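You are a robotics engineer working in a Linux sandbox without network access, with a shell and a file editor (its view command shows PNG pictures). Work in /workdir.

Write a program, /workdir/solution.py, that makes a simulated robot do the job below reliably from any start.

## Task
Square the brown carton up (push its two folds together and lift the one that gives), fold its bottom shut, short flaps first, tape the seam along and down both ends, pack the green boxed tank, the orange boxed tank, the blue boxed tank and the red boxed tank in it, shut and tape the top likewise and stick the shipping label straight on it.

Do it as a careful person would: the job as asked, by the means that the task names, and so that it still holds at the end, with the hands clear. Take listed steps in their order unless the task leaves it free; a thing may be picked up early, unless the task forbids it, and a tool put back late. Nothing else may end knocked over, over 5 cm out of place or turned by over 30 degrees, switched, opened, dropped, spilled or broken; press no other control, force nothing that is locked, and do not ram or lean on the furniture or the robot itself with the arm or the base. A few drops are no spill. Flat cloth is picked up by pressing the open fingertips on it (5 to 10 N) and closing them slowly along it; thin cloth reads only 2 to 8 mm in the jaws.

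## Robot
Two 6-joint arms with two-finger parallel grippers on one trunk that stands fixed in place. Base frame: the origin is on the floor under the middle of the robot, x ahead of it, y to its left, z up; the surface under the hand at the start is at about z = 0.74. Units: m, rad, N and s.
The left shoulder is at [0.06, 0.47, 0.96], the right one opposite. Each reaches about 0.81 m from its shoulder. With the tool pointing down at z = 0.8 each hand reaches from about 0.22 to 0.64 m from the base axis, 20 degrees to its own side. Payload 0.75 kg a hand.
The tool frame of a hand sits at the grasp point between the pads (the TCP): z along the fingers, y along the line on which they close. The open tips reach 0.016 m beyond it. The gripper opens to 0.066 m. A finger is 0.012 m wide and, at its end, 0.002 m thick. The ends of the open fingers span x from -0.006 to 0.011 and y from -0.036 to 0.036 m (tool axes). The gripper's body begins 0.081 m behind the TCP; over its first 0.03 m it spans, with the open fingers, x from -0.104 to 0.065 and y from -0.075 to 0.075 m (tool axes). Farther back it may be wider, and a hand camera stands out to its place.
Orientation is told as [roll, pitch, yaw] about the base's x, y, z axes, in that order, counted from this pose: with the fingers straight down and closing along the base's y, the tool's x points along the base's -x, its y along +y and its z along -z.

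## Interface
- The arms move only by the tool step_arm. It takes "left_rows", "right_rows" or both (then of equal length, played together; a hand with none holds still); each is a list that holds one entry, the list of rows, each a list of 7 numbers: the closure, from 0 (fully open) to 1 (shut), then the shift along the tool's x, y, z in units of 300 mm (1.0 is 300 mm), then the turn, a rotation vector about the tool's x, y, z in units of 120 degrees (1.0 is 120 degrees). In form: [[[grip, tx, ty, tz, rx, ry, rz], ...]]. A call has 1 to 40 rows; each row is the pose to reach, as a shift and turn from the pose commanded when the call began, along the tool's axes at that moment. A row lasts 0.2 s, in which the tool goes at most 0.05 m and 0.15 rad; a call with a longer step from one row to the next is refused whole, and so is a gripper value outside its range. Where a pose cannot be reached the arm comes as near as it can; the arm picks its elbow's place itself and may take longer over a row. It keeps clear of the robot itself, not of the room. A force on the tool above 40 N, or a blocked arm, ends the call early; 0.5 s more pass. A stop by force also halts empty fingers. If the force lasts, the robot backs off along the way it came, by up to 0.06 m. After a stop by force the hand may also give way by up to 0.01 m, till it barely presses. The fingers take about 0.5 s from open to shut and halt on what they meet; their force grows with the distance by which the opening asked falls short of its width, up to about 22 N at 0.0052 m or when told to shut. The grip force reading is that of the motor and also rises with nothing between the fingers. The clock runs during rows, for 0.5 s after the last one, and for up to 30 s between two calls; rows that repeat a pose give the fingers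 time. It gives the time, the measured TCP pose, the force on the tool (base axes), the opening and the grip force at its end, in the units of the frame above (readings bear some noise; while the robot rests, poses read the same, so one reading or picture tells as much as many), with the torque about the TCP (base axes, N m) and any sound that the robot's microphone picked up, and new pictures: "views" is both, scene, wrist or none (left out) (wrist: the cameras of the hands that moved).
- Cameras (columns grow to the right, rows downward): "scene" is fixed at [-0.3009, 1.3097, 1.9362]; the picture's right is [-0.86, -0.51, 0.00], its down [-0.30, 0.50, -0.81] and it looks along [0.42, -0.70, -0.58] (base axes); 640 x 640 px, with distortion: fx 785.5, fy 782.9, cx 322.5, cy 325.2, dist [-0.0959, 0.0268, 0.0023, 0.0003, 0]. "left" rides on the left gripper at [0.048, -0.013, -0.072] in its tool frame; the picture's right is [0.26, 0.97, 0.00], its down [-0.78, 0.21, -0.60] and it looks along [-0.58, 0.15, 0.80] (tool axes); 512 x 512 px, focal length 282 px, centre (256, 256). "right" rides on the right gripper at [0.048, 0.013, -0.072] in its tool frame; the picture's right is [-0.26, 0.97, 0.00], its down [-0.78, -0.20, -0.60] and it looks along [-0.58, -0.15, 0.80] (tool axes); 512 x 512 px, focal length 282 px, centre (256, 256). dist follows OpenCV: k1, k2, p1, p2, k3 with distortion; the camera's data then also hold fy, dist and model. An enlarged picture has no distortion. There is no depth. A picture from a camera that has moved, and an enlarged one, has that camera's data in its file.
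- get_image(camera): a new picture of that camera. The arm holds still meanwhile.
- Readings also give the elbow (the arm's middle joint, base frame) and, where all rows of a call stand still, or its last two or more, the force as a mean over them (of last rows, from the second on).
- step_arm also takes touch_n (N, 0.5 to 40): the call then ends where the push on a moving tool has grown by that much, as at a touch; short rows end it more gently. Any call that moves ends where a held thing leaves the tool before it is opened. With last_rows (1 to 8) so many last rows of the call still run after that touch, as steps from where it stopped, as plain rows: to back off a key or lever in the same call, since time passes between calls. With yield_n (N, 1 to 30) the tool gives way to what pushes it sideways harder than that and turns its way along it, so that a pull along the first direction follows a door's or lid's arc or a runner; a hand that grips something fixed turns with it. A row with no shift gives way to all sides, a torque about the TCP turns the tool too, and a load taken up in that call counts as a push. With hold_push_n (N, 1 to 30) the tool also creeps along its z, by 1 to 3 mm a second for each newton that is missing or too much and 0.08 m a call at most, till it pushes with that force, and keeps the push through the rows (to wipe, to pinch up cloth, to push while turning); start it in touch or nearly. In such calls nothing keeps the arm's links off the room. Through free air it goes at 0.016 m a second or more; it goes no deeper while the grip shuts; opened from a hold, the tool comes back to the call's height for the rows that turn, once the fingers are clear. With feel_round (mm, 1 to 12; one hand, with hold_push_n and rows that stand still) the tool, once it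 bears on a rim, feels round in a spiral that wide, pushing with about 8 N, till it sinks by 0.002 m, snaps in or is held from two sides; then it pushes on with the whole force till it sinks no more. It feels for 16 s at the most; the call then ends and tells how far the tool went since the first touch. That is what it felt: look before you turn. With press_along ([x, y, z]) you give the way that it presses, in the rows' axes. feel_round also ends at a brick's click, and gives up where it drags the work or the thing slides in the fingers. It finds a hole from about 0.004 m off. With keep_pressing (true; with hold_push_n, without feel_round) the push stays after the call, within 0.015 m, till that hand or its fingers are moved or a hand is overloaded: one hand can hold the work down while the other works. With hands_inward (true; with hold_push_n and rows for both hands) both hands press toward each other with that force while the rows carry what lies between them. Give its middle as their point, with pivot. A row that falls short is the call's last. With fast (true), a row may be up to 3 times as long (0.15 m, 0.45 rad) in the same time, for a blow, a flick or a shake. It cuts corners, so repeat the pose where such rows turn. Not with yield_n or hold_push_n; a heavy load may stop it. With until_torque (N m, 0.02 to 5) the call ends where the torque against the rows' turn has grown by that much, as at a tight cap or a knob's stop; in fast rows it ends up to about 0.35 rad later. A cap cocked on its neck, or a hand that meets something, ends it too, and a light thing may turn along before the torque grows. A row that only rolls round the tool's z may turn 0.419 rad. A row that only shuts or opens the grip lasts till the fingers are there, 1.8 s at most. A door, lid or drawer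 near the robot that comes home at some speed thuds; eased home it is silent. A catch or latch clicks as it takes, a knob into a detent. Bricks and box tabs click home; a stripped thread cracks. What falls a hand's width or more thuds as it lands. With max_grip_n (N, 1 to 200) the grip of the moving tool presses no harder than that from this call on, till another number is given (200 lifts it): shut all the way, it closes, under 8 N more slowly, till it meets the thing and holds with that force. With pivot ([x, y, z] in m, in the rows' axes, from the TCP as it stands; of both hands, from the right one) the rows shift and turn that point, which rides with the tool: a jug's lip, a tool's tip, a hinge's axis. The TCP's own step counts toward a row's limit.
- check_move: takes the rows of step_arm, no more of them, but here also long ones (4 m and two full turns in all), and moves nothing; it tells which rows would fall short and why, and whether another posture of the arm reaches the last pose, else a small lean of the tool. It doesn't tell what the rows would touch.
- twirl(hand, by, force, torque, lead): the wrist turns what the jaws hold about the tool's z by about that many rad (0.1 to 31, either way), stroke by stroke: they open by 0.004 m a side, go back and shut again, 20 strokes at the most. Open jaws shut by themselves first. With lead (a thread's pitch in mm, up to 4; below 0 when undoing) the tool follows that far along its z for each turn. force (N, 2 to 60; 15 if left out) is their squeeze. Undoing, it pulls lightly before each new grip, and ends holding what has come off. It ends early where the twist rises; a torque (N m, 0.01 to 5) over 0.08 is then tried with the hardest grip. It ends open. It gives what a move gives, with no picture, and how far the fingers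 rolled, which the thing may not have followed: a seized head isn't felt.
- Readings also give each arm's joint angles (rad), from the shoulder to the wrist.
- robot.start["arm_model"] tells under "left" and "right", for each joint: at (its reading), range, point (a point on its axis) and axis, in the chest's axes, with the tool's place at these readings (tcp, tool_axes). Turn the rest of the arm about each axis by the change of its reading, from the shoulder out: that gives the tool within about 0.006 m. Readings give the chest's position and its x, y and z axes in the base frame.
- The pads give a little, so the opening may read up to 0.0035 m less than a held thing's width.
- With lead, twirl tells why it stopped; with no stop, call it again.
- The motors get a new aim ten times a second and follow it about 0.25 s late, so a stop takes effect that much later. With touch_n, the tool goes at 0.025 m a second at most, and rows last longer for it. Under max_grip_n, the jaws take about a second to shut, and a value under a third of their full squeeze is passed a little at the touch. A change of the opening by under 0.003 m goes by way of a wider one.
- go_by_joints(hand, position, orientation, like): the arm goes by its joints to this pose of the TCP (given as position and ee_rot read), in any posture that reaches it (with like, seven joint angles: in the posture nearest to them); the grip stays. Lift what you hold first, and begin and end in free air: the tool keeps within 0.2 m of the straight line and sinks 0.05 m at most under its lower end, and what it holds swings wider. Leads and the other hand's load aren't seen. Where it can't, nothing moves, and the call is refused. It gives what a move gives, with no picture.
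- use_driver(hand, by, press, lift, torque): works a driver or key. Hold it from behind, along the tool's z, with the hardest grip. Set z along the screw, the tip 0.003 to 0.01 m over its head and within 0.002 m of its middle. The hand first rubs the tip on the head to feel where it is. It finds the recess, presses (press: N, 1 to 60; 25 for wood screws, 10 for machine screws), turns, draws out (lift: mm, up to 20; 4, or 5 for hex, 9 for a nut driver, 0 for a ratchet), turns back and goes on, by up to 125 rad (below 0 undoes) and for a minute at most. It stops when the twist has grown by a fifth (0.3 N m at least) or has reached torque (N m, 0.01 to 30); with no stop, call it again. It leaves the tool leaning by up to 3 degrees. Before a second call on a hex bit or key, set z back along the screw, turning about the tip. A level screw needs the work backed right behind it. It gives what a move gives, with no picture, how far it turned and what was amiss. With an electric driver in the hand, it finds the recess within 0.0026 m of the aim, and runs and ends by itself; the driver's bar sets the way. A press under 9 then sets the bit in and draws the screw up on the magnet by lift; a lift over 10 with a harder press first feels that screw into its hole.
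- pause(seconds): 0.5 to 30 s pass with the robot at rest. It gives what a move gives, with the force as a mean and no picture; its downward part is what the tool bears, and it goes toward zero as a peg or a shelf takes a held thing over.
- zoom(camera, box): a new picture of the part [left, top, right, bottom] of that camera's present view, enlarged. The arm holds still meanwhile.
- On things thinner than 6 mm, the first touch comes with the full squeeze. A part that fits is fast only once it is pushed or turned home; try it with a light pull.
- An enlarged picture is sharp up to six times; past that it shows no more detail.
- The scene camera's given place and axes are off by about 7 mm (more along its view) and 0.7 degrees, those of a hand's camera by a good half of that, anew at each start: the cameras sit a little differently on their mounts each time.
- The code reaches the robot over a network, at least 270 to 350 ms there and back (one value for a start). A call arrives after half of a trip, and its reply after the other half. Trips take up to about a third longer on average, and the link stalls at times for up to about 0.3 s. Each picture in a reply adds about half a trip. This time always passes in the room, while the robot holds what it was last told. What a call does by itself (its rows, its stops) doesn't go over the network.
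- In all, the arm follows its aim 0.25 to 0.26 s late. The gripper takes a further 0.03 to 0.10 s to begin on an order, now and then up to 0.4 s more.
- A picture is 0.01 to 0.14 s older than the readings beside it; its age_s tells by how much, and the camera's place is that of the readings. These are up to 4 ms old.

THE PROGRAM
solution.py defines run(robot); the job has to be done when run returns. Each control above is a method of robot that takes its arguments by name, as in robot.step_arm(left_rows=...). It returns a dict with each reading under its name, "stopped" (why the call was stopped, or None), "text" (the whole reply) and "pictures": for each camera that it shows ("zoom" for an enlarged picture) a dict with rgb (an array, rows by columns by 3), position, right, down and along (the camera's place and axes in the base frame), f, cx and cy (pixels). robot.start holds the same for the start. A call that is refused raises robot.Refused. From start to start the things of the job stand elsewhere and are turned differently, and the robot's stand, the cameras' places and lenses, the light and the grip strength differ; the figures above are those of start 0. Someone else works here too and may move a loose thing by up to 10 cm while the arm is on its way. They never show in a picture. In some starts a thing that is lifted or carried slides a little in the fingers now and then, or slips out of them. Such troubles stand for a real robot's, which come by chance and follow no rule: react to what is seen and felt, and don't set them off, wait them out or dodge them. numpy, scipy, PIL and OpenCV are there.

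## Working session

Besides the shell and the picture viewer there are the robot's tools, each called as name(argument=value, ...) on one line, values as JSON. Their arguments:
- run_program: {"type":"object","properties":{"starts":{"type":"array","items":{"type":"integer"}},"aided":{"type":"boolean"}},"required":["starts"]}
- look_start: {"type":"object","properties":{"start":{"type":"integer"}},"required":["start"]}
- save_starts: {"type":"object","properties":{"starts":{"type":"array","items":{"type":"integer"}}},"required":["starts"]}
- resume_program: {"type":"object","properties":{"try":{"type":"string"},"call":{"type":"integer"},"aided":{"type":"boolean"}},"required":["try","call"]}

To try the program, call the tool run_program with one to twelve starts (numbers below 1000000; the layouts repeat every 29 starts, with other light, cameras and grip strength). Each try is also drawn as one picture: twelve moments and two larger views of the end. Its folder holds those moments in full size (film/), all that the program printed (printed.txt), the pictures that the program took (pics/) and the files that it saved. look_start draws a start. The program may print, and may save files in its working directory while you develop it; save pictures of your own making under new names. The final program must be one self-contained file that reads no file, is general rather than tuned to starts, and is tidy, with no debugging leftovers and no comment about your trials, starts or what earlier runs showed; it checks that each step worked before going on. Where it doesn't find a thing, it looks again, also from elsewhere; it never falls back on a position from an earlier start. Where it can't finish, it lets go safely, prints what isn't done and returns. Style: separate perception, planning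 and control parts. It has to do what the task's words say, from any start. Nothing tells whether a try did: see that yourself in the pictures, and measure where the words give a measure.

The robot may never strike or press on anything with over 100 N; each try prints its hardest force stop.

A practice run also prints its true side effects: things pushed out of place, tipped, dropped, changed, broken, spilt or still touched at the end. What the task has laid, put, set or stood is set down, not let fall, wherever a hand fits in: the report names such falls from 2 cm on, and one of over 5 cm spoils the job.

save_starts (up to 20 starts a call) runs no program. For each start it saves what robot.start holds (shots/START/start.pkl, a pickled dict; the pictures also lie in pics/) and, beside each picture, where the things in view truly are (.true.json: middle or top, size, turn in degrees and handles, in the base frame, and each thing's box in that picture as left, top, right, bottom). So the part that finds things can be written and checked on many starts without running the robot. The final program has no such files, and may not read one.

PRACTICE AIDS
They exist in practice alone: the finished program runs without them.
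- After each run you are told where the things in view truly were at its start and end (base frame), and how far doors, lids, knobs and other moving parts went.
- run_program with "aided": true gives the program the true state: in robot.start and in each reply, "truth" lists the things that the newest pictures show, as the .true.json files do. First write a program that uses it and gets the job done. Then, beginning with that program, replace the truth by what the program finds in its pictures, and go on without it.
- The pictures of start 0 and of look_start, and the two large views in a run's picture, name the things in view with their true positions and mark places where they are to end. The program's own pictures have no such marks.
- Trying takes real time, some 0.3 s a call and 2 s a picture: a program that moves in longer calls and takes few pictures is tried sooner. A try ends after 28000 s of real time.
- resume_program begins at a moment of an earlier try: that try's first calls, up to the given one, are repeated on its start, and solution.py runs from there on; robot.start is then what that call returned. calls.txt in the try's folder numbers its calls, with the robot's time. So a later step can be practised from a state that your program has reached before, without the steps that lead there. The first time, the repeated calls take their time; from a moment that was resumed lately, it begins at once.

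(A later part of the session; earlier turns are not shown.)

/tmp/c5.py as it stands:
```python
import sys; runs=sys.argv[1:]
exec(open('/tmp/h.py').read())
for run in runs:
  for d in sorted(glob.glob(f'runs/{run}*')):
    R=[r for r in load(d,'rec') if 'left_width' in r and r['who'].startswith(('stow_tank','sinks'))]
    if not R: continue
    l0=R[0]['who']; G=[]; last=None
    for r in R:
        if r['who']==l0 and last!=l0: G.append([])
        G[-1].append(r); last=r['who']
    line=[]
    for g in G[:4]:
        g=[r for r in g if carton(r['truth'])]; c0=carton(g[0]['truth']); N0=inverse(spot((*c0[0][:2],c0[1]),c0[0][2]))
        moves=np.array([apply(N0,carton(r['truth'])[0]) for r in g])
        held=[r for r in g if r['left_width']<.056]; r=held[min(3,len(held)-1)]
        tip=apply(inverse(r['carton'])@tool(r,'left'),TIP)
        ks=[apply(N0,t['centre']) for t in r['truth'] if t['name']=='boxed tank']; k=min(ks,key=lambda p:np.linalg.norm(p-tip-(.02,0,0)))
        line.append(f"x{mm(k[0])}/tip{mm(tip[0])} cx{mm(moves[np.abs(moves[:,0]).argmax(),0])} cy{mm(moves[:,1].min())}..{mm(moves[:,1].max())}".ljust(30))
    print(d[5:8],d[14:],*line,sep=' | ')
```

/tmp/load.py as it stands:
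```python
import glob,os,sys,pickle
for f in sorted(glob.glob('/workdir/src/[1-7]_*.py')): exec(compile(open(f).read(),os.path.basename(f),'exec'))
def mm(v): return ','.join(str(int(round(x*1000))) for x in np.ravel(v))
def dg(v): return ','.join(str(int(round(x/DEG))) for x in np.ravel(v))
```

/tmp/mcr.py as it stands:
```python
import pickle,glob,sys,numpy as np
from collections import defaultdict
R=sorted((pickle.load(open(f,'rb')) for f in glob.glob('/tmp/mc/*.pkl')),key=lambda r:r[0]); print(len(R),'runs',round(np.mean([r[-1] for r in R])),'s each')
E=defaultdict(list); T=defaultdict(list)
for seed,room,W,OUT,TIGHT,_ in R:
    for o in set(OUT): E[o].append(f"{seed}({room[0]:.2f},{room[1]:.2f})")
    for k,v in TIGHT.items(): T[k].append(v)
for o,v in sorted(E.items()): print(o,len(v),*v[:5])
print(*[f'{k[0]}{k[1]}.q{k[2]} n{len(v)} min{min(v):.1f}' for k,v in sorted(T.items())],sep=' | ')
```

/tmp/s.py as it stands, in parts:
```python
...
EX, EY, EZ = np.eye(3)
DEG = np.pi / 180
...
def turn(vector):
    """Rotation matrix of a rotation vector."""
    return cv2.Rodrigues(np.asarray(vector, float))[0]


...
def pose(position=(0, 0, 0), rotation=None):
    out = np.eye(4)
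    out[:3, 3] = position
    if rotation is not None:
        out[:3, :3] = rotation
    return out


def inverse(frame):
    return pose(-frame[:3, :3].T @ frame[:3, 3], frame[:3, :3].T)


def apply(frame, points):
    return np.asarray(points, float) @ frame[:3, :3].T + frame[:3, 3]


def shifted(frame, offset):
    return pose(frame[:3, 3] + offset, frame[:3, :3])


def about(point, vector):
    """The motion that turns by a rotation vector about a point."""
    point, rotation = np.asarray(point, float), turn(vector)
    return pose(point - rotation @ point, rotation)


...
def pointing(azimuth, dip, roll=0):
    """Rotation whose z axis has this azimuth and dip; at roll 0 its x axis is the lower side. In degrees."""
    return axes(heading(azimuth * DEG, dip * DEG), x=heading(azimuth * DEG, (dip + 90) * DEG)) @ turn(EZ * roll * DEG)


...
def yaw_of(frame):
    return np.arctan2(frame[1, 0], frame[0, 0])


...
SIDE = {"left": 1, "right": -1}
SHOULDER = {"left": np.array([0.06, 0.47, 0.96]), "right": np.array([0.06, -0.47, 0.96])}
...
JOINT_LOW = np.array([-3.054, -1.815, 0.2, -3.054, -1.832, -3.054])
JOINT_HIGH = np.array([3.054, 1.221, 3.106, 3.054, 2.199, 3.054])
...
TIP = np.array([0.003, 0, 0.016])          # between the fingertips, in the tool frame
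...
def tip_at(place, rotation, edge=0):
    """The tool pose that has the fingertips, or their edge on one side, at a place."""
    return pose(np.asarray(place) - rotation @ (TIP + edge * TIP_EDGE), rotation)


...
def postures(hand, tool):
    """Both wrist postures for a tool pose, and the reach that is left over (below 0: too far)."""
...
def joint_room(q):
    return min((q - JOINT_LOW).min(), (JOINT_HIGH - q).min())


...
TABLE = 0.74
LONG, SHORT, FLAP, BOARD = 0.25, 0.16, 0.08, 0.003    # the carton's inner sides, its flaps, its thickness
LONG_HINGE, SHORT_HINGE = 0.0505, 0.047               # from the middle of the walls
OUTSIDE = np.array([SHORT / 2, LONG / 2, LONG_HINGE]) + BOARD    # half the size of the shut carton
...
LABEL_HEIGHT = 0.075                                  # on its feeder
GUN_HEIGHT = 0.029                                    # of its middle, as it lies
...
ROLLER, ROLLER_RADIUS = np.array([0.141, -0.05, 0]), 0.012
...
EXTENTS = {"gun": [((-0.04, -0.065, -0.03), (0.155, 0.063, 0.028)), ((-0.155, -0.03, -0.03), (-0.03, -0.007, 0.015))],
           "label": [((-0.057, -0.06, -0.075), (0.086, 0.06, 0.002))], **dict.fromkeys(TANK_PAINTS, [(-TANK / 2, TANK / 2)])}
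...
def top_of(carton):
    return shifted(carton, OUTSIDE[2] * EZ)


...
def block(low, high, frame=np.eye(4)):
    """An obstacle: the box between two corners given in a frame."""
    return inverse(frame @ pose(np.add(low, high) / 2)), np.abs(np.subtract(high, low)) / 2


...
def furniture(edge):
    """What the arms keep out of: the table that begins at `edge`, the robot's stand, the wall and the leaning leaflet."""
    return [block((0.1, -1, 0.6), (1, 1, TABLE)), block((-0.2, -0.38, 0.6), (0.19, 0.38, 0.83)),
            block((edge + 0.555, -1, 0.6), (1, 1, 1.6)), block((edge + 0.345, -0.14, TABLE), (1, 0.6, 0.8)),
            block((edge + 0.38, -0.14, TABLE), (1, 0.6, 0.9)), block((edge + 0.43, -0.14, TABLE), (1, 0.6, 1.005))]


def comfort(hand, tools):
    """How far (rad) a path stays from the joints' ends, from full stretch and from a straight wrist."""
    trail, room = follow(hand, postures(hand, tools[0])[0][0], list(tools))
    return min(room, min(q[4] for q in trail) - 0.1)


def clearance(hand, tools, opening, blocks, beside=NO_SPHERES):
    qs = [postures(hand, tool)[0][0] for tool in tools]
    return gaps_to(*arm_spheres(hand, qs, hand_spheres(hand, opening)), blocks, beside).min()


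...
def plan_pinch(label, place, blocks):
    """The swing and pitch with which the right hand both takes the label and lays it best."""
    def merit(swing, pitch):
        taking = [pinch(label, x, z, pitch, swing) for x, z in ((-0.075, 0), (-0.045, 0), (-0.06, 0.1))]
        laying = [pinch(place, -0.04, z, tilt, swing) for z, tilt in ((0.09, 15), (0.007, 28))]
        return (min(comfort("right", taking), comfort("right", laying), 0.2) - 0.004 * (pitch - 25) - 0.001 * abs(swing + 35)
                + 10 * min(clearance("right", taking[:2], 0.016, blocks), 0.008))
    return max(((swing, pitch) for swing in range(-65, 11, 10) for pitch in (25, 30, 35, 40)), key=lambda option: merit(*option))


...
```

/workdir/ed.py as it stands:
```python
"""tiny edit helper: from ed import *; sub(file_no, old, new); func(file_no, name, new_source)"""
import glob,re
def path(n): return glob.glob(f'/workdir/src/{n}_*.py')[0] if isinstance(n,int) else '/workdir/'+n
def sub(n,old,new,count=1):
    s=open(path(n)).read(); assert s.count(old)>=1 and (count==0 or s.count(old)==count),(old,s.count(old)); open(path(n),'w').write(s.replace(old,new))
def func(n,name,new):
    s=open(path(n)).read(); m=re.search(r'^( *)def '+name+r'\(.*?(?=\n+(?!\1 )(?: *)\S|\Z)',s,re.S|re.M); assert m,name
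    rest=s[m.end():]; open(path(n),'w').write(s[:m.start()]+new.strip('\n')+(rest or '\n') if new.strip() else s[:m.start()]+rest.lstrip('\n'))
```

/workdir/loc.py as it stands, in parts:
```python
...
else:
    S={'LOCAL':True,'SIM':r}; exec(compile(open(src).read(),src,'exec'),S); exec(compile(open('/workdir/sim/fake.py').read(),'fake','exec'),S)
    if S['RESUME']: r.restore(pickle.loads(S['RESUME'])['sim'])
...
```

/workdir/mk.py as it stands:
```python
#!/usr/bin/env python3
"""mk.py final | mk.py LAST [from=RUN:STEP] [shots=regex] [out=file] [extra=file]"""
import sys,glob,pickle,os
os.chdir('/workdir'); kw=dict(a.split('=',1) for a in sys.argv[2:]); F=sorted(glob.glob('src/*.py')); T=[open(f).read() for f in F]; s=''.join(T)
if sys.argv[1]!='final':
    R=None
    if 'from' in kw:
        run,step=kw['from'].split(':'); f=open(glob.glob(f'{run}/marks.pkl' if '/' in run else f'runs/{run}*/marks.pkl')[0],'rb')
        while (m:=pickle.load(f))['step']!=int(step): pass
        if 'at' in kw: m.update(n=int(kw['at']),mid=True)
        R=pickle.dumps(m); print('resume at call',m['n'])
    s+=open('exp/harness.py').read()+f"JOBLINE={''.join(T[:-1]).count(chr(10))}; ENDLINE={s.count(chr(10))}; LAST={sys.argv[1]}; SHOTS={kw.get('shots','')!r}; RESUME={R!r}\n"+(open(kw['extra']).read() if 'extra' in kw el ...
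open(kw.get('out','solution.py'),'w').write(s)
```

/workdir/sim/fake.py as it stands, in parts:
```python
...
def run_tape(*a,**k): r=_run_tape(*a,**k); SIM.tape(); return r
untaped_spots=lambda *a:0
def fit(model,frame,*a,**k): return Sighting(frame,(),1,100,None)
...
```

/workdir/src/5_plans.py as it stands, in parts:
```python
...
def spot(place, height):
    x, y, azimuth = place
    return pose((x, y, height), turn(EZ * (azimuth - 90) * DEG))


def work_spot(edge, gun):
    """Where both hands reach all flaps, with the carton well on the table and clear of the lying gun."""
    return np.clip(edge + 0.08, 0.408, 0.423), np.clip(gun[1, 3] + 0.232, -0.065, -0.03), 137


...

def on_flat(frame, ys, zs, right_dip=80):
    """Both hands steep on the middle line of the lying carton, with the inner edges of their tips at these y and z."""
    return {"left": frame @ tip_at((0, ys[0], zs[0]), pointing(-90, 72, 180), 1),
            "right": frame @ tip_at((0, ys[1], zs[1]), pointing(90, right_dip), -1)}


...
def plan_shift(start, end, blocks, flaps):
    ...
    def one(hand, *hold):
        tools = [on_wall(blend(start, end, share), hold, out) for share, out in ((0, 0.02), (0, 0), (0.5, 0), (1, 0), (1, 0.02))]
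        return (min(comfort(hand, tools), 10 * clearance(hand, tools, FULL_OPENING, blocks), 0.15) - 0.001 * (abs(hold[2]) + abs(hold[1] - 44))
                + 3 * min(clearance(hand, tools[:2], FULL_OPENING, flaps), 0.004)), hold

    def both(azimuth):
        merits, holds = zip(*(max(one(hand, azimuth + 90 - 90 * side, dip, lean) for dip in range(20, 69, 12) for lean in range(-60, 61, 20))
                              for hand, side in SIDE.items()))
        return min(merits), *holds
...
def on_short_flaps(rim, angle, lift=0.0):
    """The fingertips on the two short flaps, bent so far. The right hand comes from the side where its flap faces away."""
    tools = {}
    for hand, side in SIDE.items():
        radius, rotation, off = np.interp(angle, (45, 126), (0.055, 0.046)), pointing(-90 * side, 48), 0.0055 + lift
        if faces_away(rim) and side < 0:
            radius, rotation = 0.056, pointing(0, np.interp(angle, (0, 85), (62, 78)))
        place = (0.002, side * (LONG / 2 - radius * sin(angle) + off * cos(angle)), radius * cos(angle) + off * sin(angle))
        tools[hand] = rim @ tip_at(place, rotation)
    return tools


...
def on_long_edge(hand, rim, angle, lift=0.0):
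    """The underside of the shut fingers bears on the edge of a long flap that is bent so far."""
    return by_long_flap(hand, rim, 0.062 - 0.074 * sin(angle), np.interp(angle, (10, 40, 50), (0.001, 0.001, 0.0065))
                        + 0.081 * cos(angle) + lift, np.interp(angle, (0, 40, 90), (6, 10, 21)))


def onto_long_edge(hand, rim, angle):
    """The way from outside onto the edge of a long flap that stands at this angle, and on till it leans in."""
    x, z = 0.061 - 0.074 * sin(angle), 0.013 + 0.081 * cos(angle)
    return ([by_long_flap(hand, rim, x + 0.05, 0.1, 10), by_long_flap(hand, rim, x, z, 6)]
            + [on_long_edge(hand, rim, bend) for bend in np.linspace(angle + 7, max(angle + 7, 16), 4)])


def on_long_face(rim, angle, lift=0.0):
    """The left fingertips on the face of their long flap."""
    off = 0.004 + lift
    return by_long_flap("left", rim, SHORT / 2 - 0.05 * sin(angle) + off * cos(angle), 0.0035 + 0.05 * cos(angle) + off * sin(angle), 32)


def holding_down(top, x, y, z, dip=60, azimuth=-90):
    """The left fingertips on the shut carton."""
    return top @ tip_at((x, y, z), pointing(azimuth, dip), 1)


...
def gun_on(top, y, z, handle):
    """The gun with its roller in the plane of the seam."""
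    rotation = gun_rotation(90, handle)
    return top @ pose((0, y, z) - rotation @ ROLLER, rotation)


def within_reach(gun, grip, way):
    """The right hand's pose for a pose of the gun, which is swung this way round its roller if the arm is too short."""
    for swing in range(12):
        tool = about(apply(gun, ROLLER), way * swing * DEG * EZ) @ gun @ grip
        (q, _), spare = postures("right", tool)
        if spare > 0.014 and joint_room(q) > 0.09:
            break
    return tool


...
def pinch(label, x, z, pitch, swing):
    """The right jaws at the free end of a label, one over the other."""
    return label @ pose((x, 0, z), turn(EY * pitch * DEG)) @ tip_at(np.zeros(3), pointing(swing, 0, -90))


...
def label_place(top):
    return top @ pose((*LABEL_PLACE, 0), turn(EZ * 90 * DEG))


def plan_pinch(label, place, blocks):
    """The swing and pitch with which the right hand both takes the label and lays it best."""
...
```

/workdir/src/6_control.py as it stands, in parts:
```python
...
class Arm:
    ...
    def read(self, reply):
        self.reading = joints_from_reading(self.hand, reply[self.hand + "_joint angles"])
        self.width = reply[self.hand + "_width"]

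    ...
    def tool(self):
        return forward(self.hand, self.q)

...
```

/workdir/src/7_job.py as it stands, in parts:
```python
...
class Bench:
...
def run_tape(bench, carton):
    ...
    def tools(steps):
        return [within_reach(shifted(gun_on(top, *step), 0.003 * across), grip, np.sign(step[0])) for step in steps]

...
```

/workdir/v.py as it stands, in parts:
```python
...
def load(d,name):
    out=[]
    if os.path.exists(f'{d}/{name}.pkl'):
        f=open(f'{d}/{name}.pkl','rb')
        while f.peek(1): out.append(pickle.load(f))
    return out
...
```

```bash
cd /workdir && sed -n '/^def faces_away/,/^def holding_down/p' src/5_plans.py; cat > /tmp/d1.py <<'E'
exec(open('/tmp/load.py').read())
zb,zt=TABLE+LONG_HINGE+FLAP,TABLE+OUTSIDE[2]
def m(h,t):
    (q,_),s=postures(h,t); r=np.minimum(q-JOINT_LOW,JOINT_HIGH-q); r[2]=9; return f"s{mm(s)}/q{r.argmin()+1}:{dg(r.min())}"
for pl in[(.45,-.05,70),(.455,-.065,74),(.455,-.045,64),(.47,-.07,64)]:
    rim=shifted(spot(pl,zb),SHORT_HINGE*EZ); print(pl,*[m('left',on_short_flaps(rim,*s)['left']) for s in((0,.028),(0,.008),(45,0),(126,0),(60,.07))])
for z,a in((zb,0),(zt,-18)):
  for pl in[(.408,-.065,137),(.423,-.065,137),(.43,-.075,137),(.423,-.065,132),(.43,-.075,132)]:
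    rim=shifted(spot(pl,z),SHORT_HINGE*EZ); print(pl,*[m('left',t) for t in onto_long_edge('left',rim,a)+[on_long_edge('left',rim,k) for k in(31,60,90)]+[on_long_face(rim,45,.03),on_long_face(rim,91)]])
E
python3 /tmp/d1.py
```

```text
def faces_away(rim):
    return rim[0, 1] < -0.3


def over_seam(rim, x, z, dip=78):
    """The right hand steep over the middle of the carton."""
    return rim @ tip_at((x, 0, z), pointing(0, dip))


def by_long_flap(hand, rim, x, z, dip):
    """A hand reaching in flat over the long wall on its own side."""
    side = SIDE[hand]
    return rim @ tip_at((side * x, 0.05 if side > 0 else -0.02, z), pointing(190 if side > 0 else 22, dip, 180), -1)


def on_long_edge(hand, rim, angle, lift=0.0):
    """The underside of the shut fingers bears on the edge of a long flap that is bent so far."""
    return by_long_flap(hand, rim, 0.062 - 0.074 * sin(angle), np.interp(angle, (10, 40, 50), (0.001, 0.001, 0.0065))
                        + 0.081 * cos(angle) + lift, np.interp(angle, (0, 40, 90), (6, 10, 21)))


def onto_long_edge(hand, rim, angle):
    """The way from outside onto the edge of a long flap that stands at this angle, and on till it leans in."""
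    x, z = 0.061 - 0.074 * sin(angle), 0.013 + 0.081 * cos(angle)
    return ([by_long_flap(hand, rim, x + 0.05, 0.1, 10), by_long_flap(hand, rim, x, z, 6)]
            + [on_long_edge(hand, rim, bend) for bend in np.linspace(angle + 7, max(angle + 7, 16), 4)])


def on_long_face(rim, angle, lift=0.0):
    """The left fingertips on the face of their long flap."""
    off = 0.004 + lift
    return by_long_flap("left", rim, SHORT / 2 - 0.05 * sin(angle) + off * cos(angle), 0.0035 + 0.05 * cos(angle) + off * sin(angle), 32)


def holding_down(top, x, y, z, dip=60, azimuth=-90):
(0.45, -0.05, 70) s30/q2:27 s27/q2:26 s23/q2:23 s36/q2:21 s12/q2:23
(0.455, -0.065, 74) s39/q2:30 s35/q2:28 s26/q2:24 s39/q2:21 s17/q2:26
(0.455, -0.045, 64) s-3/q2:8 s-3/q2:8 s-2/q2:7 s12/q2:12 s-15/q2:11
(0.47, -0.07, 64) s-26/q2:7 s-27/q2:7 s-27/q2:6 s-14/q2:0 s-39/q2:10
(0.408, -0.065, 137) s40/q2:22 s55/q2:24 s58/q2:23 s59/q2:23 s60/q2:24 s60/q2:24 s64/q2:24 s67/q2:25 s69/q2:23 s43/q2:27 s59/q2:25
(0.423, -0.065, 137) s26/q2:18 s43/q2:20 s46/q2:20 s46/q2:20 s47/q2:21 s48/q2:21 s51/q2:21 s55/q2:22 s57/q2:21 s31/q2:23 s47/q2:22
(0.43, -0.075, 137) s16/q2:14 s32/q2:17 s35/q2:17 s35/q2:17 s36/q2:18 s37/q2:18 s40/q2:18 s44/q2:19 s45/q2:18 s20/q2:19 s36/q2:19
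(0.423, -0.065, 132) s-2/q2:0 s18/q2:12 s22/q2:13 s23/q2:13 s24/q2:14 s25/q2:14 s30/q2:16 s37/q2:17 s40/q2:16 s9/q2:14 s28/q2:17
(0.43, -0.075, 132) s-13/q2:0 s7/q2:7 s11/q2:8 s12/q2:9 s13/q2:9 s14/q2:10 s19/q2:12 s25/q2:14 s28/q2:13 s-2/q2:4 s17/q2:12
(0.408, -0.065, 137) s40/q2:14 s55/q2:15 s57/q2:14 s60/q2:15 s62/q2:16 s65/q2:17 s67/q2:17 s70/q2:17 s69/q2:15 s57/q2:22 s65/q2:18
(0.423, -0.065, 137) s27/q2:10 s42/q2:12 s44/q2:11 s47/q2:12 s49/q2:13 s52/q2:14 s55/q2:14 s58/q2:14 s58/q2:13 s44/q2:19 s53/q2:15
(0.43, -0.075, 137) s16/q2:6 s31/q2:9 s33/q2:9 s36/q2:9 s38/q2:10 s41/q2:11 s44/q2:12 s47/q2:12 s46/q2:10 s33/q2:16 s42/q2:13
(0.423, -0.065, 132) s-4/q2:-7 s15/q2:3 s18/q2:4 s22/q2:5 s25/q2:7 s29/q2:8 s33/q2:9 s40/q2:10 s41/q2:9 s22/q2:12 s34/q2:11
(0.43, -0.075, 132) s-14/q2:-7 s4/q2:-2 s7/q2:-2 s11/q2:1 s14/q2:2 s17/q2:4 s22/q2:5 s28/q2:7 s29/q2:5 s10/q2:7 s22/q2:7
```

```bash
cd /workdir && PYTHONPATH=. python3 - <<'E'
from ed import *
func(5,'within_reach','''@@''')
s=open('src/5_plans.py').read(); import re
s=re.sub(r'@@\n+','',s); open('src/5_plans.py','w').write(s)
sub(5,'''def on_flat(''','''def within_reach(hand, tool, point=TIP, way=None):
    """A tool pose that is swung round a point of it, toward the shoulder or a given way, if the arm is too short."""
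    place = apply(tool, point)
    way = way or np.sign(np.cross(tool[:3, 2], place - SHOULDER[hand])[2])
    for swing in range(12):
        swung = about(place, way * swing * DEG * EZ) @ tool
        (q, _), spare = postures(hand, swung)
        if spare > 0.014 and joint_room(q) > 0.09:
            break
    return swung


def on_flat(''')
sub(5,'''        tools[hand] = rim @ tip_at(place, rotation)
    return tools
''','''        tools[hand] = rim @ tip_at(place, rotation)
    return {**tools, "left": within_reach("left", tools["left"])}
''')
sub(5,'''    side = SIDE[hand]
    return rim @ tip_at((side * x, 0.05 if side > 0 else -0.02, z), pointing(190 if side > 0 else 22, dip, 180), -1)
''','''    if hand == "left":
        return within_reach(hand, rim @ tip_at((x, 0.05, z), pointing(190, dip, 180), -1))
    return rim @ tip_at((-x, -0.02, z), pointing(22, dip, 180), -1)
''')
sub(5,'''    return top @ tip_at((x, y, z), pointing(azimuth, dip), 1)''','''    return within_reach("left", top @ tip_at((x, y, z), pointing(azimuth, dip), 1))''')
sub(7,'''        return [within_reach(shifted(gun_on(top, *step), 0.003 * across), grip, np.sign(step[0])) for step in steps]''',
'''        return [within_reach("right", shifted(gun_on(top, *step), 0.003 * across) @ grip, apply(inverse(grip), ROLLER), np.sign(step[0]))
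                for step in steps]''')
E
./lint.py; rm -f /tmp/mc/*; (timeout 560 sim/mc.py 9 45 & timeout 560 sim/mc.py 100 150 wide; wait) > /tmp/mc.log 2>&1;  python3 /tmp/mcr.py; cat /tmp/mc.log
```

```text
unused: set()
search unused {'merit'}
2155 lines; longest 149 ; over 140: 6
34 runs 31 s each
SETBACK the carton doesn't stay where it is put shut_flaps:466 fold_long_flaps:328 bring_carton:293 1 18(0.00,-0.10)
SETBACK the right hand can't reach where it has to go stick_label:696 lay_label:684 1 106(-0.00,-0.07)
slide_flat_carton:170r.q2 n1 min2.1 | slide_flat_carton:171r.q2 n1 min2.1
```

```bash
cd /workdir && cat > /tmp/d2.py <<'E'
exec(open('/tmp/load.py').read())
zt=TABLE+OUTSIDE[2]
def m(h,t):
    (q,_),s=postures(h,t); r=np.minimum(q-JOINT_LOW,JOINT_HIGH-q); return f"s{mm(s)}/q{r.argmin()+1}:{dg(r.min())}"
W=pickle.load(open('/tmp/mc/106.pkl','rb'))[2]; print(mm(W['label'][:2,3]),dg(yaw_of(W['label'])),mm(W['gun'][:2,3]))
for pl in[(.408,-.065,137),(.408,-.065,142),(.423,-.03,137),(.43,-.02,142)]:
    place=label_place(top_of(spot(pl,zt))); print(pl,*[f"{sw}:"+m('right',pinch(place,-.08,.009,28,sw)) for sw in range(-65,11,10)])
place=label_place(top_of(spot((.415,-.05,137),zt)))
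for x in(.46,.55,.65,.72,.77):
  o=[]
  for y,yaw in((-.38,-16),(-.38,10),(-.5,-16),(-.5,10),(-.63,-16),(-.63,10)):
    L=pose((x,y,TABLE+LABEL_HEIGHT),turn(yaw*DEG*EZ)); sw,p=plan_pinch(L,place,furniture(.25))
    o.append(f"{sw}/{p}:{comfort('right',[pinch(L, x, z, p, sw) for x, z in ((-0.075, 0), (-0.045, 0), (-0.07, 0.14))]):.2f}")
  print(x,*o)
E
python3 /tmp/d2.py
```

```text
647,-525 -2 431,-397
(0.408, -0.065, 137) -65:s261/q2:35 -55:s234/q2:35 -45:s202/q2:34 -35:s167/q2:31 -25:s131/q2:28 -15:s95/q2:23 -5:s60/q2:16 5:s27/q2:8
(0.408, -0.065, 142) -65:s238/q2:33 -55:s209/q2:33 -45:s176/q2:31 -35:s141/q2:28 -25:s105/q2:24 -15:s70/q2:18 -5:s36/q2:10 5:s4/q2:-3
(0.423, -0.03, 137) -65:s235/q2:33 -55:s208/q2:33 -45:s177/q2:31 -35:s143/q2:28 -25:s106/q2:24 -15:s70/q2:18 -5:s34/q2:10 5:s0/q2:-8
(0.43, -0.02, 142) -65:s202/q2:30 -55:s174/q2:29 -45:s141/q2:27 -35:s106/q2:23 -25:s70/q2:17 -15:s34/q2:10 -5:s0/q2:-9 5:s-34/q2:-9
0.46 -35/25:0.56 -35/25:0.58 -35/25:0.65 -35/25:0.34 -35/25:0.52 -45/25:0.30
0.55 -35/25:0.45 -35/25:0.61 -35/25:0.56 -35/25:0.63 -35/25:0.60 -45/25:0.43
0.65 -35/25:0.27 -35/25:0.48 -35/25:0.39 -35/25:0.54 -35/25:0.44 -35/25:0.25
0.72 -25/25:0.21 -35/25:0.35 -35/25:0.23 -35/25:0.42 -35/25:0.29 -35/25:0.29
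0.77 -5/25:0.28 -35/25:0.23 -25/25:0.19 -35/25:0.31 -25/25:0.24 -35/25:0.24
```

```bash
cd /workdir && cat > /tmp/d2.py <<'E'
exec(open('/tmp/load.py').read())
import json
zt=TABLE+OUTSIDE[2]
Ws=[pickle.load(open(f,'rb'))[:3] for f in sorted(glob.glob('/tmp/mc/*.pkl'))]
for k,L in json.load(open('sim/layouts.json')).items():
    Ws.append(('L'+k,L['room'],dict(gun=pose((*L['gun'][0][:2],TABLE+GUN_HEIGHT),turn(L['gun'][1]*DEG*EZ)),label=pose((*L['label'][0][:2],TABLE+LABEL_HEIGHT),turn((L['label'][1]+90)*DEG*EZ)))))
for seed,room,W in Ws:
    place=label_place(top_of(spot(work_spot(.245+room[0],W['gun']),zt))); B=furniture(.245+room[0])+[block(*e,W['gun']) for e in EXTENTS['gun']]; L=W['label']
    sw,p=plan_pinch(L,place,B); taking=[pinch(L, x, z, p, sw) for x, z in ((-0.075, 0), (-0.045, 0), (-0.06, 0.1))]
    if (sw,p)!=(-35,25): print(seed,mm(L[:2,3]),dg(yaw_of(L)),mm(W['gun'][:2,3]),sw,p,round(comfort('right',taking),2),mm(clearance('right',taking[:2],.016,B)),round(comfort('right',[pinch(place,-.08,.009,28,sw)]),2))
E
python3 /tmp/d2.py
```

```text
10 739,-453 9 660,-324 -25 25 0.4 20 0.44
100 656,-638 -2 544,-481 -25 25 0.37 9 0.48
101 747,-489 -13 540,-364 -25 40 0.3 7 0.46
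102 748,-574 0 664,-421 -25 25 0.37 15 0.45
103 672,-447 -13 450,-310 5 30 0.22 10 0.14
105 578,-523 10 434,-380 -25 25 0.23 15 0.48
106 647,-525 -2 431,-397 5 25 0.25 27 0.14
107 541,-488 -7 504,-340 -25 25 0.67 21 0.48
110 595,-538 1 514,-361 -25 25 0.54 16 0.48
111 564,-499 -10 578,-354 -25 25 0.64 19 0.48
113 589,-491 -12 427,-317 -15 25 0.65 15 0.39
12 640,-635 -2 521,-476 -25 25 0.33 11 0.48
13 767,-605 5 612,-485 -5 25 0.19 29 0.23
16 678,-519 9 590,-371 -25 25 0.35 18 0.48
17 753,-399 -6 521,-322 -25 40 0.27 5 0.44
18 638,-572 -12 558,-425 -15 25 0.48 10 0.39
19 590,-590 -5 537,-445 -25 25 0.53 18 0.48
20 637,-516 -6 552,-358 -25 25 0.56 13 0.48
21 718,-563 6 571,-420 -25 25 0.33 15 0.48
22 577,-421 -15 548,-272 -25 25 0.55 18 0.46
23 707,-584 6 500,-419 -25 25 0.32 15 0.48
24 658,-532 5 551,-379 -25 25 0.46 15 0.48
9 725,-452 2 586,-299 -25 25 0.42 15 0.44
L0 555,-450 0 459,-316 -15 25 0.58 19 0.39
L1 602,-510 -15 583,-360 -25 25 0.57 16 0.48
L3 721,-443 -10 517,-274 -15 25 0.42 17 0.37
L4 605,-550 0 509,-416 -15 30 0.21 22 0.39
L6 605,-450 0 509,-316 -15 25 0.54 19 0.39
L7 555,-450 0 459,-316 -15 25 0.58 19 0.39
L8 677,-507 -14 654,-337 -15 25 0.51 16 0.35
L9 555,-450 0 459,-316 -15 25 0.58 19 0.39
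L10 660,-533 5 428,-480 -25 40 0.29 5 0.48
L11 555,-500 0 459,-366 -15 25 0.36 19 0.39
L12 655,-450 0 559,-316 -15 25 0.48 19 0.35
L14 613,-470 -4 467,-315 -15 25 0.56 23 0.39
L15 605,-550 0 509,-416 -15 30 0.21 22 0.39
L16 592,-463 -10 492,-287 -25 25 0.59 15 0.47
L18 540,-617 7 453,-442 -35 30 0.3 10 0.55
L30 600,-617 7 503,-462 -35 30 0.4 10 0.55
L101 677,-507 -14 654,-337 -15 25 0.51 16 0.35
```

```bash
cd /workdir && PYTHONPATH=. python3 - <<'E'
from ed import *
import json,copy
sub(5,"range(-65, 11, 10)","range(-65, 0, 10)")
sub('sim/fake.py',"untaped_spots=lambda *a:0","untaped_spots=shows_inside=lambda *a:0")
L=json.load(open('sim/layouts.json')); a=copy.deepcopy(L['0']); a['room']=[.1,-.15]
for v in [a['carton'],a['gun'],a['label'],*a['tanks'].values()]: v[0][0]+=.1; v[0][1]-=.15
L['102']=a; json.dump(L,open('sim/layouts.json','w'))
E
./mk.py 8 out=/tmp/s.py; sed 's/for dip in range(20, 69, 12)/for dip in (56,68)/; s/abs(hold\[1\] - 44)/abs(hold[1] - 68)/' /tmp/s.py > /tmp/s2.py; (./loc.py 102 > /tmp/la.txt 2>&1 & ./loc.py 5 src=/tmp/s2.py > /tmp/lb.txt 2>&1; wait); cat /tmp/la.txt /tmp/lb.txt | sed -E 's/ \[[-0-9 ]{16,}\]//g; s/seen //g; s/left.finger.~tank[^ ]* //g' | cut -c1-1200; ln -sfn /tmp/L102 runs/L_start102;  python3 /tmp/c5.py L_start5 L_start102
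```

```text
STEP 0 call 0 0s | 9s [540 -80] 0 [2] | STEP 1 call 4 edge 345 9s | 113s [442 -36] -1 [2] | 134s [425 -30] -1 [2] | 166s [427 -48] -1 [22] | 202s [444 -65] 73 | STEP 2 call 99 202s | 225s [443 -63] 74 | 244s [436 -62] 105 | 263s [419 -66] 138 | STEP 3 call 146 315s | 324s [413 -68] 140 | 346s [414 -68] 139 | 451s [421 -72] 141 | STEP 4 call 203 451s | 456s [417 -74] 141 | 474s [408 -51] 169 | 511s [400 -12] 184 | STEP 5 call 227 511s | 513s [402 -9] 184 | 553s [402 -12] 184 | 581s [400 -11] 184 | 616s [399 -11] 184 | 650s [401 -13] 184 | STEP 6 call 307 667s | 670s [399 -12] 183 | 693s [424 -63] 136 | 719s [424 -64] 137 | STEP 7 call 350 772s | 781s [424 -62] 136 | 801s [422 -63] 136 | 901s [424 -66] 136 | STEP 8 call 402 901s | 906s [425 -63] 136 | 922s [426 -64] 136 | 977s [425 -65] 135 | FAIL 438 Trouble("the label isn't straight on the carton") stick_label:700 981s
TIGHT ?r.far=10 172l.s=6 173l.s=7 69l.s=12 434r.s=11
CONTACTS left.bracket~tank.green@99.9-101.4 left.finger1~table@143.3-144.9 right.finger1~table@143.4-144.9 left.finger0~table@172.9-174.5 carton.front-bottom~right.cam@272.7-281.3 feeder~gun.roller@338.3-792.9 carton~gun.roller@361.9-863.5 carton~gun.plate2@368.1-822.8 carton~gun.roll@415.8-868.5 carton~tank.green@563.5-981.2 tank.green~tank.orange@591.0-593.3 carton~tank.orange@596.4-981.2 tank.blue~tank.orange@626.9-628.2 carton~tank.blue@632.3-981.2 carton~tank.red@660.8-981.2 carton.back-top~left.motor@673.2-676.6 carton.back-top~left.bracket@685.0-686.3
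MOVED carton 183 gun 12 green 265 orange 257 blue 306 red 397 label 38
sim 981s wall 118s
STEP 0 call 0 0s | 9s [362 92] 2 [2] | STEP 1 call 4 edge 245 9s | 30s [396 69] -1 [2] | 62s [395 54] -1 [22] | 98s [380 -66] 73 | STEP 2 call 41 98s | 120s [380 -67] 72 | 137s [395 -65] 105 | 156s [406 -65] 137 | STEP 3 call 88 208s | 217s [404 -70] 138 | 236s [404 -67] 138 | 336s [404 -73] 139 | STEP 4 call 140 336s | 341s [404 -73] 139 | 358s [407 -51] 168 | 395s [401 -13] 184 | STEP 5 call 164 395s | 398s [401 -11] 183 | 436s [398 -12] 183 | 466s [399 -13] 184 | 501s [400 -12] 183 | 536s [405 -13] 184 | STEP 6 call 242 552s | 556s [402 -11] 183 | 577s [402 -69] 135 | 603s [403 -70] 134 | STEP 7 call 285 656s | 665s [401 -69] 135 | 687s [400 -69] 134 | 786s [404 -71] 135 | STEP 8 call 339 786s | 790s [405 -71] 135 | 805s [402 -71] 134 | 858s [402 -70] 134 | FAIL 375 Trouble("the label isn't straight on the carton") stick_label:700 862s
TIGHT 523l.s=12 538l.s=12 434r.s=10
CONTACTS left.finger1~table@39.7-41.3 right.finger1~table@39.8-41.3 left.finger0~table@69.0-70.1 carton.front-bottom~right.cam@165.7-174.3 carton~gun.roller@251.7-748.4 carton~gun.plate2@257.7-709.4 carton~gun.roll@301.9-753.3 carton~tank.green@447.6-862.3 tank.green~tank.orange@478.1-480.4 carton~tank.orange@483.5-862.3 tank.blue~tank.orange@512.1-513.3 tank.blue~tank.green@516.2-516.9 carton~tank.blue@517.4-862.3 carton~tank.red@546.5-862.3 carton.back-top~left.motor@558.8-561.7 carton.front-top~right.bracket@570.4-574.6 carton.back-top~left.bracket@570.5-571.8
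MOVED carton 228 green 449 orange 443 blue 386 red 492
sim 862s wall 108s
L_s |  | x-6/tip-44 cx0 cy0..0          | x-7/tip-44 cx0 cy0..0          | x-8/tip-44 cx-1 cy-2..1        | x-8/tip-44 cx0 cy0..0         
L_s | 2 | x-9/tip-44 cx0 cy0..0          | x-9/tip-44 cx0 cy0..0          | x-5/tip-44 cx-1 cy-2..1        | x-8/tip-44 cx0 cy0..0         
```

```bash
cd /workdir; ./lint.py; ./mk.py 8; cp -r src old/src_064; wc -l src/*.py solution.py; ls
```

```text
unused: set()
search unused {'merit'}
2155 lines; longest 149 ; over 140: 6
   210 src/1_geometry.py
   108 src/2_things.py
   321 src/3_perception.py
   138 src/4_travel.py
   333 src/5_plans.py
   324 src/6_control.py
   721 src/7_job.py
  2213 solution.py
  4368 total
camview.py
dry.py
ed.py
exp
last.sh
lint.py
loc.py
mk.py
mk.sh
mont.py
old
pics
runs
shots
show_truth.py
sim
solution.py
src
start0
two.sh
v.py
viz.py
```

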